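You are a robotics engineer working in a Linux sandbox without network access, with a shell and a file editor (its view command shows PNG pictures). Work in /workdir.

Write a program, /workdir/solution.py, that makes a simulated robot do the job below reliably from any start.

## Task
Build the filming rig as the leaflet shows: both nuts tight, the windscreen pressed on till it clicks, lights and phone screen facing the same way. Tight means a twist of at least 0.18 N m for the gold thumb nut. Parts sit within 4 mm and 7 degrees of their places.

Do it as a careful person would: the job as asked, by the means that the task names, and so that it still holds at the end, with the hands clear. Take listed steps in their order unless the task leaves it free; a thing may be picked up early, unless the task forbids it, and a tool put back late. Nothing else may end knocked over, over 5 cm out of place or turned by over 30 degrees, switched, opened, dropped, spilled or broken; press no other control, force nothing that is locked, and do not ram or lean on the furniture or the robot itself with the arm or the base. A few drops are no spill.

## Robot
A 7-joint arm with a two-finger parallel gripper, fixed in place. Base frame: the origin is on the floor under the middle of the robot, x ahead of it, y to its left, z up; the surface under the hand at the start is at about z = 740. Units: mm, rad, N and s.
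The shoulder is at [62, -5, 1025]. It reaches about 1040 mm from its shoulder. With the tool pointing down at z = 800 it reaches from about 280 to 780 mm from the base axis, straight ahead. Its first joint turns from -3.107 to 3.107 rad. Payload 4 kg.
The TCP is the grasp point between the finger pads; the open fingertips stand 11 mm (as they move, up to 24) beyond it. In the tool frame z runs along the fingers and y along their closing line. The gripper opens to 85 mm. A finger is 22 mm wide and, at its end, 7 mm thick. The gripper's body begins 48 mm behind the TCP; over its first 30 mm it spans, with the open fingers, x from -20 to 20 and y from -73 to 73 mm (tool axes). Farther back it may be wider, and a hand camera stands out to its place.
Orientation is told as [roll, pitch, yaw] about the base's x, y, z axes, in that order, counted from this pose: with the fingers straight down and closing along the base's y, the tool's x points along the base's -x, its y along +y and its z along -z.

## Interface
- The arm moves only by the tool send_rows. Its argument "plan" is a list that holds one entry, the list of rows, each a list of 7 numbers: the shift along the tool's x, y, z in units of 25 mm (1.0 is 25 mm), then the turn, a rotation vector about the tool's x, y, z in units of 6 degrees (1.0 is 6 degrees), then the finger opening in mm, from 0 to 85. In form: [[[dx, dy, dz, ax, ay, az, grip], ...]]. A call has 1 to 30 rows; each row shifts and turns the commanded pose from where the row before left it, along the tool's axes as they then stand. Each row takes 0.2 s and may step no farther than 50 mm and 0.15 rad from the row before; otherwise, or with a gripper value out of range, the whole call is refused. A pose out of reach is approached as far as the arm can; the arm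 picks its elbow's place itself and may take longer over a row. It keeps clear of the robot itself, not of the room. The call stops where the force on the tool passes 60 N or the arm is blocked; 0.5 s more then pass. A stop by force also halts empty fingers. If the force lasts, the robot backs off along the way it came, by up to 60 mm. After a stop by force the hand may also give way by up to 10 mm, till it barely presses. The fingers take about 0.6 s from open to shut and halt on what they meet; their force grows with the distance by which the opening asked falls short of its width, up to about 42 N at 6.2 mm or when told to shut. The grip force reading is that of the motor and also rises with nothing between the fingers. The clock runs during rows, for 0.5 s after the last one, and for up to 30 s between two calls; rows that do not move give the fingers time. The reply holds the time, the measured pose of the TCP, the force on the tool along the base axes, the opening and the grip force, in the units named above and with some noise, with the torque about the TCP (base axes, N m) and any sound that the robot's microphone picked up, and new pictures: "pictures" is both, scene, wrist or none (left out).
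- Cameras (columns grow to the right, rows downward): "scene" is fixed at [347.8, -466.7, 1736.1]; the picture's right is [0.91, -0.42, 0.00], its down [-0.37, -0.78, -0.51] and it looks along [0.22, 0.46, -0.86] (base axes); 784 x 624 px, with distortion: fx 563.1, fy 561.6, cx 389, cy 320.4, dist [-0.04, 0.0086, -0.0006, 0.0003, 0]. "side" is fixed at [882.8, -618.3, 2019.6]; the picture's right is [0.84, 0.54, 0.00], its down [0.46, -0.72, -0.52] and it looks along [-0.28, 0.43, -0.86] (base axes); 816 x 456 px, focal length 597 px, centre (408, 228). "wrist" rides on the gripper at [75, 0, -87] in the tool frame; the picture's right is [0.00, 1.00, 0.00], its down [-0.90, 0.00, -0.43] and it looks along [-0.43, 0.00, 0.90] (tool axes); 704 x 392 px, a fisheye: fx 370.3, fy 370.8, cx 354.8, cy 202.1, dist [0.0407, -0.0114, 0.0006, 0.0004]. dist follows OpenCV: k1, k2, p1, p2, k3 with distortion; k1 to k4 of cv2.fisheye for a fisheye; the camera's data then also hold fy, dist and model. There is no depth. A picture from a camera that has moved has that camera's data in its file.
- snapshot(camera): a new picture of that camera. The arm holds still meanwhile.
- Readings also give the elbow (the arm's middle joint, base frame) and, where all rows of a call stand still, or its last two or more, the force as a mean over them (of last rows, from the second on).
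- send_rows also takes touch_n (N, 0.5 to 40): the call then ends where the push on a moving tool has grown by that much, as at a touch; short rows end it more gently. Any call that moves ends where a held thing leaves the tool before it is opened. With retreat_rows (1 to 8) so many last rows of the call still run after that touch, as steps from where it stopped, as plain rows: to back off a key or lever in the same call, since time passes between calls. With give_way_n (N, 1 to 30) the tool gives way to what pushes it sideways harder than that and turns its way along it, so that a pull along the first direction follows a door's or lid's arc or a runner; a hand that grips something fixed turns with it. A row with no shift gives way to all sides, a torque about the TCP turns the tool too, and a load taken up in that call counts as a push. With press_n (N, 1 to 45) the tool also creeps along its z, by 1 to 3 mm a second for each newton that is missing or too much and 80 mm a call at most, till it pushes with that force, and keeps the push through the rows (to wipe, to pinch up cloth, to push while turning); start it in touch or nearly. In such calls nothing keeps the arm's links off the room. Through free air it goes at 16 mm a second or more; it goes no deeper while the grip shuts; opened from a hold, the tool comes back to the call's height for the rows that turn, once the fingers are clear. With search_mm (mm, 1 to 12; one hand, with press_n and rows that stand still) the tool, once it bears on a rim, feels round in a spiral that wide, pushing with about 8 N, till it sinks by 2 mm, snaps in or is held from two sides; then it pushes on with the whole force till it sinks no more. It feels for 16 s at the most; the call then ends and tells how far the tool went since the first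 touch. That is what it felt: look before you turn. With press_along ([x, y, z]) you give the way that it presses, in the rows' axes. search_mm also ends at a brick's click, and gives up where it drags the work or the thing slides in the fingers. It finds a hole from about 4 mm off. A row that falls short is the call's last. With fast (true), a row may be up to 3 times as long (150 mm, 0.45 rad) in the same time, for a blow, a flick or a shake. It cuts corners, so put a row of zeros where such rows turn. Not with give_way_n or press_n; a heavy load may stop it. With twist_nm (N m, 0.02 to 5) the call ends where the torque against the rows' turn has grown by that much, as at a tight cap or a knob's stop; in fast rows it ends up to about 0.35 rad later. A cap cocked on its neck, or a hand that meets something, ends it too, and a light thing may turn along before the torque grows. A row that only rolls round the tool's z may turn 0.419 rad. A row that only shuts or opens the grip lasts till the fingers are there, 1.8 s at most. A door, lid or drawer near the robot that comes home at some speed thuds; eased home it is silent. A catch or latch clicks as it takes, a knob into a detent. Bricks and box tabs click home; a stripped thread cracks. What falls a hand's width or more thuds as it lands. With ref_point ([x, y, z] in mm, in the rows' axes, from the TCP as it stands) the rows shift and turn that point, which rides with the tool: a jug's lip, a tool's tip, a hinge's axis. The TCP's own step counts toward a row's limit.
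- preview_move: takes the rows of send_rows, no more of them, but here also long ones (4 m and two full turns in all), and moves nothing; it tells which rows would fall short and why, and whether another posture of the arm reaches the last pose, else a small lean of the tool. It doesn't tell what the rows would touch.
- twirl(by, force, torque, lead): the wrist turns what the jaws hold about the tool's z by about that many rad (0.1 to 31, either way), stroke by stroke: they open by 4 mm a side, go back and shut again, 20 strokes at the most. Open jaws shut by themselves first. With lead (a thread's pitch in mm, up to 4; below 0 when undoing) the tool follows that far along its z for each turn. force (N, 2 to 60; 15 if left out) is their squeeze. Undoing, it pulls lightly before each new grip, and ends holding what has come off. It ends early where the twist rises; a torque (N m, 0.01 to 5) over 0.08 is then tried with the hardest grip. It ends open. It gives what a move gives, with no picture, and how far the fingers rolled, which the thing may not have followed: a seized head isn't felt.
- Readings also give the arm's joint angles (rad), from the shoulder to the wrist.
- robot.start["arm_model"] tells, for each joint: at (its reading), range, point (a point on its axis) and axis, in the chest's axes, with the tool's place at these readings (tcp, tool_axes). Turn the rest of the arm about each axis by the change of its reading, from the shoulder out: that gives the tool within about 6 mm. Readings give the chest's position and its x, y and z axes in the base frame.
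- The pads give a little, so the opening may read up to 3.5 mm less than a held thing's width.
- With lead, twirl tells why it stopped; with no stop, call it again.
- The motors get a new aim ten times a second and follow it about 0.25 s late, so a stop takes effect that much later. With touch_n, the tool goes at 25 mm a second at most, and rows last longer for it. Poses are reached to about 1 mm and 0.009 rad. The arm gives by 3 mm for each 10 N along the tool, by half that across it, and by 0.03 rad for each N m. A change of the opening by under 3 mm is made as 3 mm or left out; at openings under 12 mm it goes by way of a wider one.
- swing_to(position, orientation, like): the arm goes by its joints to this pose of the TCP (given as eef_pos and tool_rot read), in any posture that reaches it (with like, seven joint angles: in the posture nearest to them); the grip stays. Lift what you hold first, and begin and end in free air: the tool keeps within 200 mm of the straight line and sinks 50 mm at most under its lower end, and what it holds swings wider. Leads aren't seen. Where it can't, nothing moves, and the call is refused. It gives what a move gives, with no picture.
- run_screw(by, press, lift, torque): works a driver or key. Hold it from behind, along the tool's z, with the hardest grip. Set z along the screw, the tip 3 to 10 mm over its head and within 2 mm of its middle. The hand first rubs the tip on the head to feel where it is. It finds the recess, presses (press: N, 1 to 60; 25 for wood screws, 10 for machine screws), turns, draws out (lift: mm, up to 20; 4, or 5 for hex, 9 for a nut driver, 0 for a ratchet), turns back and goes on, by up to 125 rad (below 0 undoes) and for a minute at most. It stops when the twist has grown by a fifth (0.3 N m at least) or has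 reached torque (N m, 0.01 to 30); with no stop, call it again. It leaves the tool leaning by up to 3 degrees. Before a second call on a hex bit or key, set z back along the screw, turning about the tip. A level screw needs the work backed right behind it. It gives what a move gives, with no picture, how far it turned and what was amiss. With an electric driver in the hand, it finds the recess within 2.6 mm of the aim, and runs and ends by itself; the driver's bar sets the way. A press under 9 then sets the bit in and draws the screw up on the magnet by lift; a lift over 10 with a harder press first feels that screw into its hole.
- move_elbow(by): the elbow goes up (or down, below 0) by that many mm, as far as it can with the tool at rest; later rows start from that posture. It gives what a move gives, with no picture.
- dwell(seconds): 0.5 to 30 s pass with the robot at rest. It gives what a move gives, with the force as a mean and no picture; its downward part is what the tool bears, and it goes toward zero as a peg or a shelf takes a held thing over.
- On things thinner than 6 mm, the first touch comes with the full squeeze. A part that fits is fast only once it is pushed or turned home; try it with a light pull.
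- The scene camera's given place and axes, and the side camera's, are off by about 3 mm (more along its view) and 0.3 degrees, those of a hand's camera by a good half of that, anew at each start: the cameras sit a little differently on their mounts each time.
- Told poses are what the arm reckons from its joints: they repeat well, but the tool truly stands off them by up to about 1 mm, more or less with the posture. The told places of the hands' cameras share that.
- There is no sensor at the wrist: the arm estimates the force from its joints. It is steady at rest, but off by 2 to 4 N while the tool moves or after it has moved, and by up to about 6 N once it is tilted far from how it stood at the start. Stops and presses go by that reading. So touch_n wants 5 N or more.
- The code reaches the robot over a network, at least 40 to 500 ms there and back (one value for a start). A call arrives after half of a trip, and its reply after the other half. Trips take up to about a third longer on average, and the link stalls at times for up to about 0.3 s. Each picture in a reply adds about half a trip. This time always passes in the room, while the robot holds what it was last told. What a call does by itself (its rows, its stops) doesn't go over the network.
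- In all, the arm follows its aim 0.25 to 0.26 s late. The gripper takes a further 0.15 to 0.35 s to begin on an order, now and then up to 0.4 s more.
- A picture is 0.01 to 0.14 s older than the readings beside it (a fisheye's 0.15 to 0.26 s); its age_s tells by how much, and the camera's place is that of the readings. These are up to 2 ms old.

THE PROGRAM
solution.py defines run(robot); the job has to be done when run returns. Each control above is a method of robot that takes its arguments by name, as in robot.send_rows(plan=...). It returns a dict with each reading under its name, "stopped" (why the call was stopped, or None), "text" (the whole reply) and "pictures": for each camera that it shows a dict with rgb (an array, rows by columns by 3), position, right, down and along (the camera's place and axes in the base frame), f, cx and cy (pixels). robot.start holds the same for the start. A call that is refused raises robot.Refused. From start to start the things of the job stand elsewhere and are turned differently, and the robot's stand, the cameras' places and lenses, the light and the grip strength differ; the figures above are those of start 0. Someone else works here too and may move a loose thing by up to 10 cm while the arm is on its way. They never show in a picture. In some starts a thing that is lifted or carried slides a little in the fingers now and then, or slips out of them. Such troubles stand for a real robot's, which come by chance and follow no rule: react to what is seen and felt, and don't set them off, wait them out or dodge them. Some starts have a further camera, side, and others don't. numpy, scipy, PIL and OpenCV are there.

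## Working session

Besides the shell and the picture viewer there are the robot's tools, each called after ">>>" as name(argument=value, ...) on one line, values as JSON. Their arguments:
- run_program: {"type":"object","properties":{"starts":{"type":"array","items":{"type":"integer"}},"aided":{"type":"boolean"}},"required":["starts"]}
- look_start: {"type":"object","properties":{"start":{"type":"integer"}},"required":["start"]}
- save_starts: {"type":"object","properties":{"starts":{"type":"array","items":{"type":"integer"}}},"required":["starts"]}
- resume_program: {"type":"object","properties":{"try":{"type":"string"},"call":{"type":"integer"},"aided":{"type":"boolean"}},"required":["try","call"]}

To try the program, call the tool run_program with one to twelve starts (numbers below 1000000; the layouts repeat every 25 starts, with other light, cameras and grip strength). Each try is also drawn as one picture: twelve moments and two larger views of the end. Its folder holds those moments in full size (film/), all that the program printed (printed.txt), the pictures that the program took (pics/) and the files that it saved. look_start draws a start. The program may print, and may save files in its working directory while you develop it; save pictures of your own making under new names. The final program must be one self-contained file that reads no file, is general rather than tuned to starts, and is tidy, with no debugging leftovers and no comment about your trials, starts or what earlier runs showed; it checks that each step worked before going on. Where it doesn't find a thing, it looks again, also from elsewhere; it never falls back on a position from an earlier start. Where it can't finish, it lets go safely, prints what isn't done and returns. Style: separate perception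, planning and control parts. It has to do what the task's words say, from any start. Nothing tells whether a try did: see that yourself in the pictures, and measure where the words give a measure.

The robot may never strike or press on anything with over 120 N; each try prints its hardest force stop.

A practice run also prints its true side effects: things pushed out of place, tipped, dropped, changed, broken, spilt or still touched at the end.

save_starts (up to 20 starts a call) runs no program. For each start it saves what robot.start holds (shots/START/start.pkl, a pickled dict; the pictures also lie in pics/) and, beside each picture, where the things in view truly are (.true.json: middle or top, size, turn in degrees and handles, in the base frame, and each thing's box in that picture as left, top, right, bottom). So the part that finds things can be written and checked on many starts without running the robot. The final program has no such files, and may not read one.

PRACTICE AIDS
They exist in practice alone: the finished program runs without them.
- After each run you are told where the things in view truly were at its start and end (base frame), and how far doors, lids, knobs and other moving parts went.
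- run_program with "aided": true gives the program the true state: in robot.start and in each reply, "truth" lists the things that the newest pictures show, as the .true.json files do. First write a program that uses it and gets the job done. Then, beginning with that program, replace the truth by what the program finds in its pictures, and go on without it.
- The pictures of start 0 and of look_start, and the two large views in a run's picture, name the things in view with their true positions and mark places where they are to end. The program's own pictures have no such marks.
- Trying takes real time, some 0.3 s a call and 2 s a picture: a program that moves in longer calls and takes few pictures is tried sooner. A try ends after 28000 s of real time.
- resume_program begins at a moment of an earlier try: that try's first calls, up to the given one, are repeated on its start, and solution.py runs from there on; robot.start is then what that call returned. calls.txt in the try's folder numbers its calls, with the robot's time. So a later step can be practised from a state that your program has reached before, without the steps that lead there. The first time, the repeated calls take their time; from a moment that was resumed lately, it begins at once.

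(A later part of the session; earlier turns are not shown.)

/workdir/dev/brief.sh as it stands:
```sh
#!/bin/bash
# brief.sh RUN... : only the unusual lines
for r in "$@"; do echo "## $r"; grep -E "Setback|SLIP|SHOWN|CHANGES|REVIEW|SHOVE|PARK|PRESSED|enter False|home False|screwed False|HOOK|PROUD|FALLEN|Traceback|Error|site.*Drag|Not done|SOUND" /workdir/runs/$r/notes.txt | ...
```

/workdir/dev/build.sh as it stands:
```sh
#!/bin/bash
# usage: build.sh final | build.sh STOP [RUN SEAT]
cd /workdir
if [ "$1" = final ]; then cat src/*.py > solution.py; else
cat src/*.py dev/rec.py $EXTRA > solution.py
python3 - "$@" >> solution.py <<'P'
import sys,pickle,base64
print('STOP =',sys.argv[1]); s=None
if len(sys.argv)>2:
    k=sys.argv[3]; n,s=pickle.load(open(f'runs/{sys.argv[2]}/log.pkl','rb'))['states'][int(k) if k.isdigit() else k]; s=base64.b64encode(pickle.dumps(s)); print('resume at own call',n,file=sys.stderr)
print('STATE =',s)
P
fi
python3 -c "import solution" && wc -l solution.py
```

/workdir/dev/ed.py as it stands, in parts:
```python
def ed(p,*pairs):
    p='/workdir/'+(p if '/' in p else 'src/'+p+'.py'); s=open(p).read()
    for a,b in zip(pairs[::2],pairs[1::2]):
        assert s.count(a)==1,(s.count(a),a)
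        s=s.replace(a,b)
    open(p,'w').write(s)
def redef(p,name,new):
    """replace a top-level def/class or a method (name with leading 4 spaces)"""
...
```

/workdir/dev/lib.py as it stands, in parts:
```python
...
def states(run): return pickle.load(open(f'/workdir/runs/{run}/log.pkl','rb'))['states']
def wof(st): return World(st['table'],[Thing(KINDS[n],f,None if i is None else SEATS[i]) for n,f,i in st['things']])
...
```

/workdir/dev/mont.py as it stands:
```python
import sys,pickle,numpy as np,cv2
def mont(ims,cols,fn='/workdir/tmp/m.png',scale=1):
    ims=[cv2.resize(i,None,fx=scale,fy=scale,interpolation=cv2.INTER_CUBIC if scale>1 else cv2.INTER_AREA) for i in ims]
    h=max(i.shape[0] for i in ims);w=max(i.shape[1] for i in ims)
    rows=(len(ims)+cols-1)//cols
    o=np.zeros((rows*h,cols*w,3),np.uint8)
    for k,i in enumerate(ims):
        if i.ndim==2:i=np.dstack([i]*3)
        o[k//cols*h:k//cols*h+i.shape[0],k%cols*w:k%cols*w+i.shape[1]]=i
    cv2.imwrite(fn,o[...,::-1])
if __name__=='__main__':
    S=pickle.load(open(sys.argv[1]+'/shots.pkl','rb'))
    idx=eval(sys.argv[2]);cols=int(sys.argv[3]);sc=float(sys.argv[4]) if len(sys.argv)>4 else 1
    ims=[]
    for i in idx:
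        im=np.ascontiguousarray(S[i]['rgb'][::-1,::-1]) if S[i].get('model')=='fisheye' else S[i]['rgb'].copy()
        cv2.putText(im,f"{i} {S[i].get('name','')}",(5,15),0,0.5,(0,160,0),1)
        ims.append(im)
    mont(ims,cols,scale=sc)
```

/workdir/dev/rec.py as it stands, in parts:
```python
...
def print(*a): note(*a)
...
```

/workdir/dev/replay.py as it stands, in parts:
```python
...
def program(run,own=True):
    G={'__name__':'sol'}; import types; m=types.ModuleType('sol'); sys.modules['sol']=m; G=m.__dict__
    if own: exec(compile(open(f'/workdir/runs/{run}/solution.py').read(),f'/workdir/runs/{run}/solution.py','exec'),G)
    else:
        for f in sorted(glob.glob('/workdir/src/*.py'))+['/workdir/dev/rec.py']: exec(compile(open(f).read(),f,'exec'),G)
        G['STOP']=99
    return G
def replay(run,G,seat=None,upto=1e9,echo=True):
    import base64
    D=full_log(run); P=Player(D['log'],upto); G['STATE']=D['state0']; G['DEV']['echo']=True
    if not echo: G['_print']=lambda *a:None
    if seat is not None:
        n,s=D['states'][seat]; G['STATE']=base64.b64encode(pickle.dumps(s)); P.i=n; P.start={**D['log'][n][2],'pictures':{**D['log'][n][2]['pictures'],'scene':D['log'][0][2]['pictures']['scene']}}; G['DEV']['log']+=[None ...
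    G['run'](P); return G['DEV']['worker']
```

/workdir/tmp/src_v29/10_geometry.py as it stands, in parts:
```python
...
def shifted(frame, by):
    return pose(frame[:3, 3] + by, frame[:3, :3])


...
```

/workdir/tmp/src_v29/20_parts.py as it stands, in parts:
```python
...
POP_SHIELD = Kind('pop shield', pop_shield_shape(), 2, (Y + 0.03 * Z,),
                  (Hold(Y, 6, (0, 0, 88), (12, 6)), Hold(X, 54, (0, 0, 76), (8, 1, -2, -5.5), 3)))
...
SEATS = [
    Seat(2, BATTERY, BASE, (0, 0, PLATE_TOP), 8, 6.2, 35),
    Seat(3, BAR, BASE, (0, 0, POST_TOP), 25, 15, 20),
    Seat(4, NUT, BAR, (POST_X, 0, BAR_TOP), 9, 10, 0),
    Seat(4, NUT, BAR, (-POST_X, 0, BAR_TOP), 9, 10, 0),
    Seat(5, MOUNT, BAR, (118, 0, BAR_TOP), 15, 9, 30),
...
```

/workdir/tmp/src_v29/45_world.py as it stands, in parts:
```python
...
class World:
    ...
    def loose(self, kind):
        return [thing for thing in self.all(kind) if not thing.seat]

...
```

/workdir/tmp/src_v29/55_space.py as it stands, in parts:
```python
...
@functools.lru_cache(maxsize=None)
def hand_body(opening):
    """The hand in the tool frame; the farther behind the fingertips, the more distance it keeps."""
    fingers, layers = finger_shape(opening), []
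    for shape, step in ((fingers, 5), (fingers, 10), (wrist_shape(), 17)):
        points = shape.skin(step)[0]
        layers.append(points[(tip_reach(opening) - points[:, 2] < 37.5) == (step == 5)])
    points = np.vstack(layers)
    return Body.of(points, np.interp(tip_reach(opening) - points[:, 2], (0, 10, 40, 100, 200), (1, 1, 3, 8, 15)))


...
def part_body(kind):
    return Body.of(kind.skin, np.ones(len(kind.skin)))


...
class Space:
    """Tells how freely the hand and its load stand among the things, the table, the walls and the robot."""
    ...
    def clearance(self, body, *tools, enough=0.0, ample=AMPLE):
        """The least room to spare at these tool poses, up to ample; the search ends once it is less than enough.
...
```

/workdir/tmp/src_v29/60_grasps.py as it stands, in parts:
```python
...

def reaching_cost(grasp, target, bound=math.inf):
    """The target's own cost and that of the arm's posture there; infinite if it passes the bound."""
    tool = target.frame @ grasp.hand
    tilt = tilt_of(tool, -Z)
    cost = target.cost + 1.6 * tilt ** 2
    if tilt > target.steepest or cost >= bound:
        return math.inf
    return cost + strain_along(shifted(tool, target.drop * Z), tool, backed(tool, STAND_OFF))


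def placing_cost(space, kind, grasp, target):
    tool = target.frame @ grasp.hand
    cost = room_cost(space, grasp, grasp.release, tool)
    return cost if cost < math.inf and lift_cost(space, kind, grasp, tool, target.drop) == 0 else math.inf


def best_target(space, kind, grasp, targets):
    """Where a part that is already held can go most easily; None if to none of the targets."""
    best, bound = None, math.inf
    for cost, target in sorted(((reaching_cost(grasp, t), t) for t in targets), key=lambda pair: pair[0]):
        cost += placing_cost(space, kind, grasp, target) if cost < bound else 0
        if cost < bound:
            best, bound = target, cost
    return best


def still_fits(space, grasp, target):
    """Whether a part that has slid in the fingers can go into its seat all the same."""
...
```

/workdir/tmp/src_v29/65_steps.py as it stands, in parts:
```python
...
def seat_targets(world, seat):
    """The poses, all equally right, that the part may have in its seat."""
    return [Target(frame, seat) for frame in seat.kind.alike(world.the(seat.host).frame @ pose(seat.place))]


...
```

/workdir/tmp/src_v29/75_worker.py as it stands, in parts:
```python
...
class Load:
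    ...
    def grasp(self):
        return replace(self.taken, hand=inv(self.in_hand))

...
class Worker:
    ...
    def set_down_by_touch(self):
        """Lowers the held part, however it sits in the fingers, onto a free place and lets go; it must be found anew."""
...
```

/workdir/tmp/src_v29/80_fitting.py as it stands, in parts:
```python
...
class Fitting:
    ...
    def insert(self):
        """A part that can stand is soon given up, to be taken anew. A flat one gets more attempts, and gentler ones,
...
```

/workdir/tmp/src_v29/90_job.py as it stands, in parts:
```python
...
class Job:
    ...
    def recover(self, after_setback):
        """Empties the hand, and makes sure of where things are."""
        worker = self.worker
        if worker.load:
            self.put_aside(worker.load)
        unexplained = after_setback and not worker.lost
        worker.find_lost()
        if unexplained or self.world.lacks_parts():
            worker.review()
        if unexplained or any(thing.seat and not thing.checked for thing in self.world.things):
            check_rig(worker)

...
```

```bash
cd /workdir; export OMP_NUM_THREADS=1 OPENBLAS_NUM_THREADS=1; cat > /tmp/d211.py <<'E'
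exec(open('/workdir/dev/lib.py').read())
S=states('029_start211')
W=wof(S[0][1]); W.origins={t.kind:t.frame[:3,3] for t in W.things}
W2=wof(S[11][1]); W2.origins=W.origins
for seat in SEATS[:11]:
    t=W.loose(seat.kind)[0]; t.frame,t.seat=seat_targets(W,seat)[0].frame,seat
for w in (W,W2):
    pop=w.loose(POP_SHIELD)[0]
    rig=Space(w,*(o for o in w.things if not o.seat))
    print([round(float(rig.clearance(part_body(POP_SHIELD),shifted(pop.frame,u*Z),enough=-99)),1) for u in range(0,130,7)])
E
timeout 500 python3 /tmp/d211.py; cat dev/wall.sh dev/worlds.py | head -60; cat dev/ed.py; sed -n '/^def is_stored/,/^$/p' src/*.py
```

```text
[12.5, 9.3, 6.4, 3.5, 1.0, -0.6, -1.4, -1.7, -1.7, -1.6, -1.6, -1.5, -1.4, -0.6, 0.8, 3.0, 5.5, 8.4, 11.5]
[10.8, 7.6, 4.2, 1.5, -0.4, -3.0, -3.6, -4.9, -5.4, -5.6, -5.8, -5.4, -4.9, -4.0, -2.8, -0.6, 1.0, 4.1, 7.3]
#!/bin/bash
cd /workdir; export OMP_NUM_THREADS=1 OPENBLAS_NUM_THREADS=1
python3 dev/worlds.py $(seq 100 111) > tmp/w1.txt 2>&1 &  python3 dev/worlds.py $(seq 112 123) > tmp/w2.txt 2>&1; wait; cat tmp/w1.txt tmp/w2.txt
# planning on the surveyed worlds
exec(open('/workdir/dev/lib.py').read()); exec(open('/workdir/dev/sv.py').read())
def world_of(n):
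    st=pickle.load(open(glob.glob(f'/workdir/tmp/sv_*_start{n}.pkl')[0],'rb')); return World(st['table'],[Thing(KINDS[n],f) for n,f,i in st['things']])
if __name__=='__main__':
    for s in map(int,sys.argv[1:]):
        W=world_of(s);b=W.the(BASE);t0=time.time()
        facing,drag,awk=plan_site(W,b.frame,3);t1=time.time()
        b.frame=F=(drag.base_at(b.frame) if drag else b.frame)@facing;c=rehearse(W,F)[0];out=''
        for t in awk:
            out+=' | '+t.kind.name
            for _ in range(3):
                x=plan_transfer(W,t);out+=' %.1f'%x.cost if x else ' NONE'
                if not x: break
                t.frame=x.target.frame
                if tilt_of(t.frame)<.7: break
        print(s,'%4.0f'%(math.atan2(-F[1,1],-F[0,1])/DEG),' '.join('%.0f'%x if x<99 else 'XX' for x in c),'%.0f+%.0fs'%(t1-t0,time.time()-t1),drag and (drag.side,round(drag.angle/DEG),drag.slide) or '',out,flush=True)
def ed(p,*pairs):
    p='/workdir/'+(p if '/' in p else 'src/'+p+'.py'); s=open(p).read()
    for a,b in zip(pairs[::2],pairs[1::2]):
        assert s.count(a)==1,(s.count(a),a)
        s=s.replace(a,b)
    open(p,'w').write(s)
def redef(p,name,new):
    """replace a top-level def/class or a method (name with leading 4 spaces)"""
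    import re
    p='/workdir/'+(p if '/' in p else 'src/'+p+'.py'); L=open(p).read().split('\n'); ind=len(name)-len(name.lstrip()); name=name.strip()
    i=[k for k,l in enumerate(L) if re.match(' '*ind+r'(def|class) '+name+r'\b',l)]; assert len(i)==1,(name,i); i=i[0]
    j=i+1
    while j<len(L) and (not L[j].strip() or len(L[j])-len(L[j].lstrip())>ind): j+=1
    while not L[j-1].strip(): j-=1
    if not new.strip():
        while not L[i-1].strip(): i-=1
    L[i:j]=new.strip('\n').split('\n') if new.strip() else []
    open(p,'w').write('\n'.join(L))
def is_stored(thing):
    """Whether a part stands in one of the blocks."""
    return (not thing.seat and any(kind is thing.kind for kind, _, _ in STORES)
            and tilt_of(thing.frame) < 0.3 and thing.frame[2, 3] > TABLE_Z + 3)
```

```bash
cd /workdir; sed -n 150,185p src/30_camera.py; cat src/40_finding.py; grep -n "likeness(" src/*.py | grep -v 40_find
```

```text
        """How clearly each pixel lies on a sharp edge (0..1), across the columns and across the rows."""
        layers = []
        for dx, dy in ((1, 0), (0, 1)):
            power = (cv2.Sobel(self.tones(), -1, dx, dy) ** 2).sum(2) / 64
            near, wide = (np.ones((1 + n * dy, 1 + n * dx), np.uint8) for n in (2, 6))
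            layers.append((power - cv2.erode(power, wide)) / (cv2.dilate(power, near) + 6))
        return np.dstack(layers)

    def edges_across(self, pixels, normals, reach):
        """Strength of the edges on a line through each pixel; gives the offsets and a row of strengths each."""
        offsets = np.arange(-reach - 1.5, reach + 1.6, 0.5)
        along = normals[:, ::-1] * (1, -1)
        grid = (pixels[:, None, None] + normals[:, None, None] * offsets[:, None]
                + along[:, None, None] * np.array([-2.0, -1, 0, 1, 2])[:, None, None]).astype(np.float32)
        tones = cv2.remap(self.tones(), grid.reshape(len(pixels), -1, 2), None, cv2.INTER_LINEAR,
                          borderMode=cv2.BORDER_REPLICATE).reshape(len(pixels), 5, -1, 3).mean(1)
        return offsets[2:-2], norm(tones[:, 4:] + tones[:, 3:-1] - tones[:, 1:-3] - tones[:, :-4]) / 3


def disc(radius):
    return cv2.getStructuringElement(cv2.MORPH_ELLIPSE, (2 * radius + 1, 2 * radius + 1))


def lookup(image, pixels):
    index = np.rint(pixels).astype(int)
    return image[np.clip(index[..., 1], 0, image.shape[0] - 1), np.clip(index[..., 0], 0, image.shape[1] - 1)]


@dataclass
class Matches:
    """Line samples of a shape, paired with the picture's edges."""
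    points: np.ndarray     # in the base frame
    slope: np.ndarray      # pixels across the line for each mm that the point moves
    gap: np.ndarray        # pixels from the line to the edge
    weight: np.ndarray     # of the line
    trust: np.ndarray      # 0..1, of the edge

# =====================================================================================
# Perception: finding things
# =====================================================================================

LYING = springs((30, 30, 0.4), (0.002, 0.002, 0.5))
LOOSE = springs(15, 0.3)
STORED = springs((3, 3, 0.6), (0.02, 0.02, 0.04))


class Field:
    """Views laid over one another on level planes: edges and colours add up in the plane where they truly lie."""

    def __init__(self, views, low, high, cell, known):
        self.views, self.low, self.cell = views, np.asarray(low[:2], float), cell
        self.shape = tuple(4 * np.ceil((high[:2] - self.low) / (4 * cell)).astype(int))
        self.usable, self.tones, self.levels = [], [], {}
        for view in views:
            usable = 1 - np.maximum(view.hand_mask(), view.silhouette(known, 1))
            self.usable.append(np.pad(usable[3:-3, 3:-3], 3))
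            blur = 0.4 * cell * view.focal[0] / (view.eye[2] - TABLE_Z)
            self.tones.append(cv2.GaussianBlur(view.tones(), (0, 0), blur))

    def places(self, cells):
        return self.low + (np.asarray(cells) + 0.5) * self.cell

    def average(self, z, images, convert=lambda image: image):
        blocks = np.stack(np.meshgrid(*(np.arange(1.5, n, 4) for n in self.shape), indexing='ij'), -1)
        points = np.dstack([self.places(blocks), np.full(blocks.shape[:2], z)])
        total, count = 0, 0.25
        for view, usable, image in zip(self.views, self.usable, images):
            steep = (view.eye[2] - z) / norm(points - view.eye)
            grid = cv2.resize(np.dstack([view.project(points), steep]).astype(np.float32), self.shape[::-1])
            pixels = np.ascontiguousarray(grid[..., :2])
            weight = cv2.remap(usable, pixels, None, cv2.INTER_NEAREST) * np.maximum(grid[..., 2], 0)
            flat = cv2.remap(image, pixels, None, cv2.INTER_LINEAR, borderMode=cv2.BORDER_REPLICATE)
            total, count = total + weight * convert(flat), count + weight
        return total / count

    def edges(self, z):
        if z not in self.levels:
            sharp = self.average(z, self.tones, edge_directions)
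            soft = cv2.GaussianBlur(np.dstack([sharp.real, sharp.imag]).astype(np.float32), (3, 3), 0.7)
            self.levels[z] = soft.view(np.complex64).ravel()
        return self.levels[z]

    def colour(self, name, z):
        return self.average(z, [view.likeness(name).astype(np.float32) for view in self.views])


def edge_directions(tones):
    """Edges as complex numbers: the angle is twice that of the gradient, the size nears 1 for a clear edge."""
    gradient = (cv2.Sobel(tones, -1, 0, 1) + 1j * cv2.Sobel(tones, -1, 1, 0)) / 8
    doubled = gradient[..., 0] ** 2 + gradient[..., 1] ** 2 + gradient[..., 2] ** 2
    return doubled / (np.abs(doubled) + 9)


def level_lines(kind, frame, count=90):
    """Samples of the nearly level lines that a thing shows from above: points, directions and weights."""
    eyes = [(TABLE_Z + 450) * Z + 200 * heading(a) for a in spread(0, 2 * math.pi, 1.3)]
    seen = [kind.shape.contours(apply(inv(frame), eye)) for eye in eyes]
    points, along, weight = (np.concatenate([s[i] for s in seen]) for i in (0, 1, 3))
    along = along @ frame[:3, :3].T
    weight = weight * (np.abs(along[:, 2]) < 0.85)
    bearing = np.rint(np.arctan2(along[:, 1], along[:, 0]) / (math.pi / 4)).astype(int) % 4
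    weight /= np.sqrt(np.bincount(bearing, weight)[bearing] + 1)
    chosen = np.random.default_rng(0).choice(len(points), count, p=weight / weight.sum())
    return apply(frame, points[chosen]), along[chosen]


def top_patch(kind, frame):
    """The main colour that a thing shows from above, and samples of where it has it."""
    top = kind.normals @ frame[2, :3] > 0.5
    names, counts = np.unique(kind.paint[top], return_counts=True)
    colour = names[(counts * (names != 'any')).argmax()]
    skin = apply(frame, kind.skin[top & (kind.paint == colour)])
    return colour, skin[np.random.default_rng(0).integers(len(skin), size=30)]


def lying_guesses(kind, frame, plane, allowed):
    """Shifts and turns a thing, which rests at the origin, over the field; yields where its lines and colour agree best."""
    points, along = level_lines(kind, frame)
    levels = TABLE_Z + 2.5 * plane.cell * np.rint((points[:, 2] - TABLE_Z) / (2.5 * plane.cell))
    colour, patch = top_patch(kind, frame)
    tint = plane.colour(colour, patch[:, 2].mean())
    radius = int(norm(np.vstack([points, patch])[:, :2]).max() / plane.cell) + 2
    cells = np.mgrid[radius:plane.shape[0] - radius, radius:plane.shape[1] - radius].reshape(2, -1).T
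    cells = cells[cells.sum(1) % 2 == 0]
    busy = np.abs(plane.edges(np.sort(levels)[len(levels) // 2])).reshape(plane.shape)
    for sign, reach in ((tint, radius // 2), (busy, radius)):
        cells = cells[cv2.dilate(sign, np.ones((2 * reach + 1,) * 2, np.uint8))[tuple(cells.T)] > 0.2]
    cells = cells[allowed(plane.places(cells))]
    if not len(cells):
        return
    flat = cells @ (plane.shape[1], 1)
    span = 2 * math.pi / (kind.turns or 1e3) if abs(frame[2, 2]) > 0.99 else 2 * math.pi
    yaws = spread(0, span, min(0.2, 1.7 / radius))
    scores = np.zeros((len(yaws), len(cells)), np.float32)
    for score, yaw in zip(scores, yaws):
        rot = turn(yaw * Z)[:2, :2]
        lines, spots = (np.rint(p[:, :2] @ rot.T / plane.cell).astype(int) @ (plane.shape[1], 1) for p in (points, patch))
        wanted = (-np.exp(-2j * (np.arctan2(along[:, 1], along[:, 0]) + yaw))).astype(np.complex64)
        for z in np.unique(levels):
            score += (wanted[levels == z] @ plane.edges(z).take(lines[levels == z, None] + flat)).real
        score *= tint.take(spots[:, None] + flat).mean(0) / len(points)
    for _ in range(60):
        row, column = np.unravel_index(scores.argmax(), scores.shape)
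        yield scores[row, column], pose((*plane.places(cells[column]), 0), turn(yaws[row] * Z)) @ frame
        apart = np.abs((yaws - yaws[row] + span / 2) % span - span / 2)
        scores[np.ix_(apart < 0.5, norm(cells - cells[column]) < max(4, 0.15 * radius))] = -1


def colour_agreement(kind, frame, views, others):
    """How well the visible surface has its colours (0..1); each colour counts about alike."""
    found = {}
    pick = np.random.default_rng(0).permutation(len(kind.skin))[:500]
    skin, normals, paint = kind.skin[pick], kind.normals[pick], kind.paint[pick]
    for view in views:
        eye = apply(inv(frame), view.eye)
        seen = (unit(eye - skin) * normals).sum(1) > 0.25
        seen[seen] = view.shows(apply(frame, skin[seen]), others)
        if seen.any():
            seen[seen] = ~kind.shape.solids.crossed(eye, skin[seen] + 1.5 * normals[seen]).any(1)
        for colour in np.unique(paint[seen]):
            pixels = view.project(apply(frame, skin[seen & (paint == colour)]))
            found.setdefault(colour, []).extend(lookup(view.likeness(colour), pixels).astype(float))
    weights = [math.sqrt(len(values)) for values in found.values()]
    return float(np.average([np.mean(v) for v in found.values()], weights=weights)) if found else 0.0


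def best_views(kind, frame, views, others, count):
    points = apply(frame, kind.skin[::max(1, len(kind.skin) // 25)])
    worth = [view.shows(points, others).mean() / norm(points.mean(0) - view.eye) for view in views]
    return [views[i] for i in np.argsort(worth)[::-1][:count] if worth[i] > 0]


def examine(kind, frame, views, others, stiffness, reaches=(6, 4, 2.5, 2), anchor=None, middle=None):
    """Fits a thing from a guessed pose on, and rates the result by its edges and colours."""
    others = others.near(apply(frame, kind.middle), kind.radius + 150)
    views = best_views(kind, frame, views, others, 8 if kind.radius > 250 else 4)
    fit = fit_pose(kind.shape, frame, views, stiffness, reaches, others, anchor, middle)
    fit.colour = colour_agreement(kind, fit.frame, views, others)
    return fit


def polished(kind, fit, views, others, stiffness, nudge=4.0):
    """A line may have caught the edge beside its own: tries again from poses close by, as long as that helps."""
    for _ in range(3):
        frame, rot = fit.frame, fit.frame[:3, :3]
        lengthwise = unit(rot[:, (kind.size * norm(rot[:2].T)).argmax()] * (1, 1, 0))
        ways = [far * way for way in (lengthwise, np.cross(Z, lengthwise)) for far in ((1, 2.5, 4) if kind.large else (1,))]
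        starts = [shifted(frame, side * nudge * way) for way in ways for side in (1, -1)]
        starts += [turned_about(frame, side * 1.5 * nudge / kind.radius * Z, apply(frame, kind.middle)) for side in (1, -1)]
        before = rating(fit)
        fit = max([fit] + [examine(kind, start, views, others, stiffness, (5, 4, 3, 2), frame) for start in starts], key=rating)
        if rating(fit) < before + 0.03:
            break
    return fit


def can_lie(kind, frame, others, play, propped):
    """Whether a thing could lie at this frame, within this play: it is not in the other solids,
    and if it is propped up, it is against one of them and not in the table."""
    points = apply(frame, np.vstack([kind.skin[::3], kind.shape.solids.centre]))
    gap = others.near(apply(frame, kind.middle), kind.radius + 2 * play).distances(points).min(initial=math.inf)
    return gap > -play and (not propped or (gap < 2 * play and points[:, 2].min() > TABLE_Z - play))


def bore_found(fit, views, others):
    """A nut's outline is the same either way up: turns the fit so that its open face is the one that shows a bore."""
    def evidence(frame):
        bore = fit_pose(NUT_BORE, frame, views, springs(0.3, 0.01), (2, 2), others)
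        return (bore.score - 0.3) * bore.amount + 0.5 * frame[2, 2]

    flipped = turned_about(fit.frame, math.pi * fit.frame[:3, 0], apply(fit.frame, NUT.middle))
    return replace(fit, frame=max(fit.frame, flipped, key=evidence))


def search(kind, plane, others, allowed, propped=False):
    """The best fit of a thing that lies somewhere in the field: on the table, or propped up by something."""
    rests = [kind.resting(down) for down in kind.downs]
    if propped:
        rests = [shifted(frame, 20 * Z) for frame in rests]
        rests += [kind.resting(turn(swing_between(-Z, unit(down))) @ (slope * way - Z)) for down in kind.downs
                  for way in (X, Y, -X, -Y) for slope in ((0.3,) if len(kind.downs) > 2 else (0.3, 0.75))]
    guesses = [itertools.islice((guess for guess in lying_guesses(kind, rest, plane, allowed)
                                 if can_lie(kind, guess[1], others, 9 if propped else 6, propped)), 10) for rest in rests]
    ranked = sorted(((score * 0.95 ** rank, frame) for some in guesses for rank, (score, frame) in enumerate(some)),
                    key=lambda guess: -guess[0])
    fits, stiffness = [], LOOSE if propped else LYING
    for score, frame in ranked[:30 if propped else 14]:
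        if score > 0.35 * ranked[0][0]:
            reach = 2 * plane.cell * max(v.focal[0] / norm(v.eye - frame[:3, 3]) for v in plane.views)
            fit = examine(kind, frame, plane.views, others, stiffness, (max(reach, 5), max(reach / 2, 4), 3, 2, 2))
            if can_lie(kind, fit.frame, others, 4, propped):
                fits.append(fit)
    better = [polished(kind, fit, plane.views, others, stiffness) for fit in sorted(fits, key=rating)[-2:]]
    fits += [fit for fit in better if can_lie(kind, fit.frame, others, 5, propped)]
    best = max(fits, key=rating, default=Fit(np.eye(4)))
    return bore_found(best, plane.views, others) if kind is NUT and fits else best


def calibrate_fixed(view, things):
    """How a fixed camera truly sits against its told place: it must see the things where they have been found."""
    shape = Shape(4)
    for thing in things:
        shape.join(thing.kind.shape, thing.frame)
    fit = fit_pose(shape, np.eye(4), [view], springs(4, 0.005), (9, 7, 5, 4, 3, 2, 2), middle=view.eye)
    return inv(fit.frame @ view.told) @ view.told


def calibrate(views, things=()):
    """How the hand camera truly sits against its told place: the finger pads must be where the hand has them,
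    and the things (which are refitted) must be at the same place in all views."""
    ties = [springs(2.0, 0.005)] + [springs((30, 30, 0.7), (0.0005, 0.0005, 0.5))] * len(things)
    strain = np.zeros((len(ties), 6))
    for reach in (4, 3, 2, 2) if things else (9, 6, 4, 3, 2):
        found = []
        for view in views:
            error = inv(view.told) @ view.frame
            strain[0] = *error[:3, 3], *rotvec_of(error[:3, :3])
            seen = [match_edges(view, finger_shape(view.opening), view.tool, reach, own_hand=True)]
            seen += [match_edges(view, thing.kind.shape, thing.frame, reach) for thing in things]
            for index, m in enumerate(seen):
                if m:
                    columns = np.zeros((len(m.gap), len(ties), 6))
                    columns[:, 0] = -(twist_columns(m, view.eye).reshape(-1, 3) @ view.frame[:3, :3]).reshape(-1, 6)
                    if index:
                        columns[:, index] = twist_columns(m, things[index - 1].frame[:3, 3])
                    found.append((columns.reshape(len(m.gap), -1), m.gap, m.weight * m.trust * (1 if index else 0.2)))
        step = robust_step(*map(np.concatenate, zip(*found)), 0.4 * reach, block_diag(*ties), strain.ravel())[0]
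        strain += step.reshape(-1, 6)
        for thing, twist in zip(things, step.reshape(-1, 6)[1:]):
            thing.frame = twisted(thing.frame, twist, thing.frame[:3, 3])
        for view in views:
            view.correct(pose(strain[0, :3], turn(strain[0, 3:])))
    return pose(strain[0, :3], turn(strain[0, 3:]))
src/30_camera.py:127:    def likeness(self, colour):
src/30_camera.py:130:            return 1 - self.likeness(colour[4:])
src/48_load.py:47:        wrong += ((1.0 - lookup(view.likeness(colour), pixels)) * view.open_at(pixels)).sum(1, dtype=float)
```

```bash
cd /workdir; awk -F'[][]' '($2>=72 && $2<=92) || ($2>=282 && $2<=320)' runs/029_start211/notes.txt | cut -c1-170; N=12 W=130 dev/brief.sh 029_start203 029_start204 029_start205 029_start207 029_start208 029_start209 029_start210
```

```text
[72]   refit rig 0.45(0.57/0.80/743) [  2.23 -10.16   0.04] [-0.12  0.06 -0.03]  T[ 0.1 -0.6  0.7] t0
[72]   NEAR rig 0.45(0.57/0.81/745) [  2.18 -10.14   0.06] tilt 0  T[ 0.2 -0.6  0.7] t0
[72] site (np.float64(1.0), None, ['thumb nut', 'fill light']) cpu 114.36
[72] take thumb nut cost 0.01 w 28 tilt 7 up-tilt 8
[77]   refit thumb nut 0.69(0.78/1.00/46) [-0.23 -0.75  0.36] [-0. -0.  0.]  T[-0.1  0.1 -0.8] t0
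[79]   refit thumb nut 0.73(0.77/1.00/92) [ 0.04  0.25 -0.1 ] [-0.01  0.   -0.  ]  T[-0.1 -0.1 -0.7] t0
[81]   width 27.6
[82]   learn [-0.19 -0.05  0.  ] [ 0.05 -0.03 -0.  ]  T[-0.   0.3 -0. ] t1
[83] lay down
[85]   load  [-0.04 -0.   -0.  ] [ 0.   -0.03  0.  ]  T[-0.4  0.6  0.1] t1
[90]   refit thumb nut 0.72(0.81/1.00/46) [ 0.04  0.06 -0.16] [-0.01 -0.    0.  ]  T[-0.2 -0.2 -0.6] t0
[90] take fill light cost 0.0 w 62 tilt 0 up-tilt 90
[282]   seated thumb nut 0.47(0.89/0.62/33) [ 0.04 -0.09 -0.73] [0.07 0.8  0.  ]  T[ 0.1  0.5 -1.3] t0
[282] === seat 3 thumb nut t 741.1 cpu 138.4
[282] take thumb nut cost 0.01 w 28 tilt 8 up-tilt 8
[286]   refit thumb nut 0.68(0.77/1.00/46) [-0.11  0.08  0.36] [-0. -0.  0.]  T[ 0.  -0.2 -1.1] t0
[288]   refit thumb nut 0.70(0.75/0.99/93) [ 0.32 -0.06  0.07] [-0.01 -0.   -0.  ]  T[-0.3 -0.2 -1.2] t0
[290]   width 27.6
[291]   learn [-0.05 -0.04  0.  ] [ 0.03 -0.02 -0.  ]  T[-0.4  0.4 -0.1] t0
[292] lay down
[294]   load  [-0.01 -0.    0.  ] [-0.   -0.04 -0.  ]  T[-0.   0.7 -0.1] t0
[299]   refit thumb nut 0.67(0.76/1.00/46) [-0.35  0.15 -0.32] [-0.01 -0.    0.  ]  T[ 0.  -0.3 -0.9] t0
[299] === seat 3 thumb nut t 769.3 cpu 143.12
[299] take thumb nut cost 0.01 w 28 tilt 8 up-tilt 8
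[302]   refit thumb nut 0.70(0.81/0.99/46) [-0.41  0.38  0.23] [-0.  0. -0.]  T[ 0.1 -0.5 -1.4] t0
[304]   refit thumb nut 0.71(0.76/0.99/92) [ 0.27 -0.01  0.08] [-0.01  0.   -0.  ]  T[-0.2 -0.5 -1.5] t0
[306]   width 28.1
[307]   learn [ 0.08 -0.03  0.  ] [ 0.04 -0.   -0.  ]  T[-0.3  0.3 -0.6] t0
[308] lay down
[313]   load  [-0.01  0.    0.  ] [-0.   -0.03 -0.  ]  T[ 0.3  0.7 -0.9] t0
[318]   refit thumb nut 0.79(0.89/1.00/46) [-0.19 -0.04 -0.38] [-0.    0.01 -0.  ]  T[-0.3  0.4 -0.1] t0
[318] === seat 3 thumb nut t 803.5 cpu 147.88
[318] take thumb nut cost 0.0 w 28 tilt 0 up-tilt 0
## 029_start203
[118] Setback: the thumb nut slipped out of the fingers.
[305]   PRESSED ring light 20.0 short -0.37 []
[319]   load SLIP [ 4.06 -0.13 -2.43] [0.1  1.64 0.01]  T[ 0.2 -0.2 -3. ] t1
[323]   SHOWN [ 2.74 -0.17 -0.63] [0.09 0.73 0.01]  T[-0.8 -0.1 -1.9] t27
[333]   home False 0.72
[347]   PRESSED microphone 30.0 short -0.36 []
[362]   load SLIP [-32.99  -0.04  -3.37] [ -0.2  -12.     0.28]  T[-0.7 16.9  9.2] t1
[366]   SHOWN [-2.83 -0.35  4.49] [-0.   -0.16  0.34]  T[-0.3  0.4 -1.6] t39
[376]   home False 5.35
[389]   PRESSED phone 25.0 short -0.22 []
[410]   load SLIP [-0.31 -0.07 -2.4 ] [ 0.03 -1.48  0.09]  T[-0.2  0.5 -0.5] t0
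[410]   enter False ((0, 0),) [False, False] short 31.82 [-0.19  1.22]
## 029_start204
[20] site (np.float64(-1.0), Drag(side=1, angle=-0.17453292519943295, slide=0), ['fill light']) cpu 68.46
[38] site (np.float64(1.0), Drag(side=-1, angle=-0.17453292519943295, slide=0), ['fill light']) cpu 81.06
[91]   load SLIP [-0.74 -0.01  5.3 ] [ 0.01  0.16 -0.08]  T[-0.6  0.8 -2.8] t0
[95]   SHOWN [-0.6   0.31  7.75] [-0.13  0.39 -0.27]  T[-0.7  0.4 -0.1] t48
[98]   load SLIP [-0.07 -0.26 -2.42] [ 0.08 -0.05  0.09]  T[-0.7  0.1 -2.1] t0
[102]   SHOWN [0.06 0.2  0.09] [-0.08  0.01  0.2 ]  T[-1.3 -0.4  0.6] t49
[105]   load SLIP [-0.66 -0.26 -1.68] [ 0.09 -1.47  0.2 ]  T[-1.5  0.6 -1.1] t0
[109]   SHOWN [-0.01  0.05  0.05] [ 0.    0.03 -0.02]  T[-1.3 -0.2  0.2] t48
[112]   load SLIP [-0.29 -0.35 -2.36] [ 0.13 -0.08  0.07]  T[-1.7  0.9 -1.7] t1
[122]   home False -0.59
[136]   PRESSED battery 35.0 short 0.42 []
[246]   load SLIP [ 2.91 -0.42 -0.62] [ 0.22 14.98 -0.24]  T[ 2.3 -3.2 -0.3] t2
## 029_start205
[20] site (np.float64(1.0), Drag(side=1, angle=-0.17453292519943295, slide=0), ['fill light']) cpu 68.32
[136]   CHANGES [['thumb nut'], []]
[249]   load SLIP [ 4.57 -0.3   0.38] [ 0.18 -0.02  0.05]  T[-0.4 -0.5 -1.4] t3
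[253]   SHOWN [0.98 0.65 2.98] [-0.28 -2.81 -0.  ]  T[-1.1 -0.  -0.5] t62
[256]   load SLIP [2.72 0.05 1.34] [-0.01  0.03  0.05]  T[1.  0.7 2.1] t3
[260]   SHOWN [ 6.36  0.19 -1.23] [-0.1   2.68 -0.06]  T[-0.8  0.6  0.2] t64
[267]   home False -3.77
[277]   PRESSED ring light 20.0 short -0.82 []
## 029_start207
[74]   CHANGES [['windscreen'], []]
[118]   home False 3.51
[130]   PRESSED battery 35.0 short 0.24 []
[311]   PRESSED ring light 20.0 short -0.06 []
## 029_start208
[47]   CHANGES [['battery'], []]
## 029_start209
[27]   CHANGES [[], ['fill light']]
[77]   home False 2.13
[89]   PRESSED battery 35.0 short 0.78 []
[195] SOUND thud
[196] Setback: the fill light slipped out of the fingers.
[210] Setback: the arm was stopped on its way.
[210] REVIEW
[338]   PRESSED ring light 20.0 short 0.61 []
[376]   PRESSED microphone 30.0 short 0.05 []
## 029_start210
[68]   home False 3.45
[81]   PRESSED battery 35.0 short 0.44 []
[194]   load SLIP [ 3.9   0.06 -4.38] [-0.11 -0.06  0.06]  T[ 0.9  0.3 -3.9] t1
[198]   SHOWN [ 1.43  0.   -1.51] [-0.18 -0.33  0.26]  T[ 0.3  0.6 -0. ] t41
[207]   home False 0.19
[221]   PRESSED fill light 20.0 short -0.32 []
```

```bash
cd /workdir; export OMP_NUM_THREADS=1 OPENBLAS_NUM_THREADS=1; python3 dev/calls.py 029_start211 81-88 290-297 306-316 | sed 's/ F .*//' | cut -c1-100; cat > /tmp/d.py <<'E'
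import sys; sys.path.insert(0,'/workdir/dev')
from replay import *
run='029_start211'
G=program(run)
bt=G['best_target']
def p(space,kind,grasp,targets):
    r=bt(space,kind,grasp,targets)
    t=targets[-1]; tool=t.frame@grasp.hand
    print('best',len(targets),r and (r.frame[:3,3],r.cost),t.frame[:3,3],G['reaching_cost'](grasp,t),G['placing_cost'](space,kind,grasp,t),space.clearance(G['hand_body'](round(grasp.width)),tool,enough=-9),grasp.hand[:3,3])
    return r
G['best_target']=p
replay(run,G,seat=3,upto=296)
E
timeout 300 python3 /tmp/d.py 2>&1 | tail -12 | cut -c1-250; grep -n "NUT = " -A6 src/20_parts.py
```

```text
81 rows2  t 220.7 [796.6, -36.6, 766.0]
82 rows2 pictures=wrist t 221.7 [796.6, -36.7, 766.0]
83 rows5  t 223.3 [796.8, -36.8, 794.0]
84 rows1  t 224.1 [796.8, -36.7, 789.3]
85 rows2 pictures=wrist t 225.1 [796.9, -36.8, 789.2]
86 rows1  t 226.3 [796.9, -36.8, 789.2]
87 rows10 touch_n=8 t 228.8 [796.8, -37.4, 766.0]
88 rows2  t 230.2 [796.8, -37.4, 765.9]
290 rows2  t 757.3 [796.8, -37.4, 766.1]
291 rows2 pictures=wrist t 758.2 [796.8, -37.4, 766.1]
292 rows5  t 759.8 [797.1, -36.7, 794.8]
293 rows1  t 760.7 [797.3, -36.9, 789.6]
294 rows2 pictures=wrist t 761.6 [796.9, -36.9, 789.3]
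295 rows1  t 763.0 [796.8, -36.9, 789.2]
296 rows10 touch_n=8 t 765.5 [796.9, -36.9, 766.1]
297 rows2  t 766.9 [796.8, -37.0, 766.0]
306 rows2  t 784.6 [796.6, -37.0, 767.1]
307 rows2 pictures=wrist t 785.6 [796.6, -37.0, 767.1]
308 rows5  t 787.2 [796.7, -37.1, 795.2]
309 rows3  t 788.4 [796.5, -36.2, 885.2]
310 swing_to  t 791.0 [657.2, 211.4, 892.4]
311 swing_to  t 793.7 [412.0, 310.4, 884.7]
312 rows4  t 795.1 [412.1, 310.1, 788.7]
313 rows2 pictures=wrist t 796.0 [412.4, 309.9, 789.5]
314 rows1  t 797.3 [412.3, 309.8, 789.5]
315 rows10 touch_n=8 t 799.9 [411.7, 310.3, 766.9]
316 rows2  t 801.2 [411.8, 309.9, 766.0]
[282] === seat 3 thumb nut t 741.1 cpu 2.51
[282] take thumb nut cost 0.01 w 28 tilt 8 up-tilt 8
[286]   refit thumb nut 0.68(0.77/1.00/46) [-0.11  0.08  0.36] [-0. -0.  0.]  T[ 0.  -0.2 -1.1] t0
[288]   refit thumb nut 0.70(0.75/0.99/93) [ 0.32 -0.06  0.07] [-0.01 -0.   -0.  ]  T[-0.3 -0.2 -1.2] t0
[290]   width 27.6
[291]   learn [-0.09 -0.04  0.  ] [ 0.04 -0.02 -0.  ]  T[-0.4  0.4 -0.2] t0
[292] lay down
best 1 None [414.46 308.64 740.  ] 3.529046276382049 inf -0.28270114555198234 [ 2.57 -0.31 26.03]
best 865 (array([799.31, -37.84, 740.67]), 5) [353.33 427.42 753.88] inf inf -87.67016518290347 [ 2.57 -0.31 26.03]
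[294]   load  [-0.02 -0.    0.  ] [-0.   -0.04 -0.  ]  T[-0.1  0.7 -0.2] t0
206:NUT = Kind('thumb nut', Shape(2.5, 'gold').rod(28, (0, 15), bevel=1.5), 0, (-Z, Z, X),
207-           (Hold(None, 28, (0, 0, 8), (5.5, 3.5)), Hold(None, 28, (0, 0, 12), (3.5,), 2), Hold(None, 28, (0, 0, 3), (3.5,), 2)))
208-NUT_BORE = Shape(1.5).rod(1, (0, 1), weight=0).mouth((0, 0, 0), 9, 4.5, -Z)
209-RING_LIGHT = Kind('ring light', pegged('dark', 17).hoop(81 * Z, 130, 86, 18.4, 4.3, 'grey'), 1, (Y, -Y),
210-                  (Hold(Y, 18.4, (0, 0, 135), (14,)), Hold(X, 22, (54, 0, 81), (8, 3, -1), 3),
211-                   Hold(X, 22, (-54, 0, 81), (8, 3, -1), 3)), {-1: 'white', 1: 'dark'})
212-CRADLE = Kind('phone cradle', cradle_shape(), 2, (-Z, Y + 0.02 * Z, Z, X, X - Z),
```

```bash
cd /workdir; export OMP_NUM_THREADS=1 OPENBLAS_NUM_THREADS=1; python3 - <<'E'
import sys; sys.path.insert(0,'dev')
from ed import *
redef('60_grasps','best_target','''
def best_target(space, kind, grasp, targets):
    """Where a part that is already held can go most easily; None if to none of the targets.
    It is set down by touch, so it may sit a little deeper in the fingers than was planned."""
    best, bound = None, math.inf
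    for cost, target in sorted(((reaching_cost(grasp, t), t) for t in targets), key=lambda pair: pair[0]):
        cost += placing_cost(space, kind, grasp, replace(target, frame=shifted(target.frame, 2 * Z))) if cost < bound else 0
        if cost < bound:
            best, bound = target, cost
    return best
''')
ed('90_job','''        if worker.load:
            with contextlib.suppress(*self.troubles):
                worker.set_down_by_touch()
''','''        for _ in range(3):
            with contextlib.suppress(*self.troubles):
                if worker.load:
                    worker.set_down_by_touch()
''')
E
cp tmp/w1.txt tmp/w1_old.txt; cp tmp/w2.txt tmp/w2_old.txt; timeout 570 dev/wall.sh
```

```text
100   95 1 0 0 0 1 3 0 0 0 1 0 0 0 4+1s  
101   -1 0 2 0 0 6 6 0 0 1 1 3 0 0 10+5s (1, 10, 0)  | microphone mount 9.3 | fill light 9.4 5.5
102 -156 0 1 0 0 0 6 0 0 1 0 0 0 0 14+2s (-1, 17, 0)  | fill light 5.8
103  -87 0 0 0 0 1 6 0 1 0 1 4 0 1 3+4s   | fill light 11.7 6.6
104  170 0 0 0 0 5 6 0 2 1 0 0 0 1 13+4s (1, -10, 0)  | fill light 10.3 6.5
105  -81 1 0 0 0 0 6 0 0 0 0 0 0 0 10+4s (1, -10, 0)  | fill light 9.1 5.5
106  123 2 0 0 2 1 6 0 0 0 0 0 0 1 4+4s   | fill light 11.4 5.6
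107  136 0 0 0 6 1 6 1 0 0 0 0 0 6 8+6s   | thumb nut 4.0 | fill light 9.2 5.7 | windscreen 3.5
108  -96 0 0 0 0 0 6 0 1 0 0 0 0 0 3+2s   | fill light 8.2
109  177 0 0 0 0 0 6 0 0 0 0 0 0 0 3+3s   | fill light 9.5 5.8
110  -60 0 0 0 0 0 6 0 1 0 0 0 0 0 3+4s   | fill light 9.7 6.0
111  -24 0 2 0 6 4 6 1 0 0 1 0 0 0 17+4s (-1, -24, 0)  | thumb nut 3.6 | fill light 9.4 5.8
112   -3 1 0 0 0 0 4 1 0 0 1 0 1 1 7+1s (-1, -10, 0) 
113  -15 0 0 0 0 1 6 0 0 0 1 0 0 6 5+3s   | fill light 6.1 | windscreen 3.5
114  -77 0 0 0 0 2 6 0 0 0 1 0 0 0 3+3s   | fill light 9.5 5.8
115  170 1 0 0 6 7 6 0 0 0 0 0 0 0 13+3s (1, -10, 0)  | thumb nut 3.5 | microphone mount 3.5 | fill light 5.3
116  -57 0 0 0 0 0 6 3 1 0 0 0 1 0 6+2s (-1, -10, 0)  | fill light 7.8
117  153 1 2 0 0 1 6 0 1 1 0 1 0 0 4+3s   | fill light NONE
118  -35 0 0 0 0 0 6 0 1 0 1 1 0 0 3+2s   | fill light NONE
119 -154 1 0 0 6 1 6 0 0 0 1 0 0 0 4+3s   | thumb nut 3.6 | fill light 9.0 5.3
120 -109 0 0 0 0 1 6 0 0 0 0 0 0 0 3+2s   | fill light 5.8
121   89 0 0 0 0 0 2 1 0 0 0 0 0 0 2+1s  
122  -41 0 1 0 0 0 6 0 1 0 1 0 0 2 16+3s (1, -10, 0)  | fill light 8.9 5.2
123 -161 6 0 0 6 2 1 0 0 3 0 0 0 0 6+4s   | battery 6.2 | thumb nut 3.6
```

```bash
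cd /workdir; dev/build.sh 99
```

```text
3122 solution.py
```

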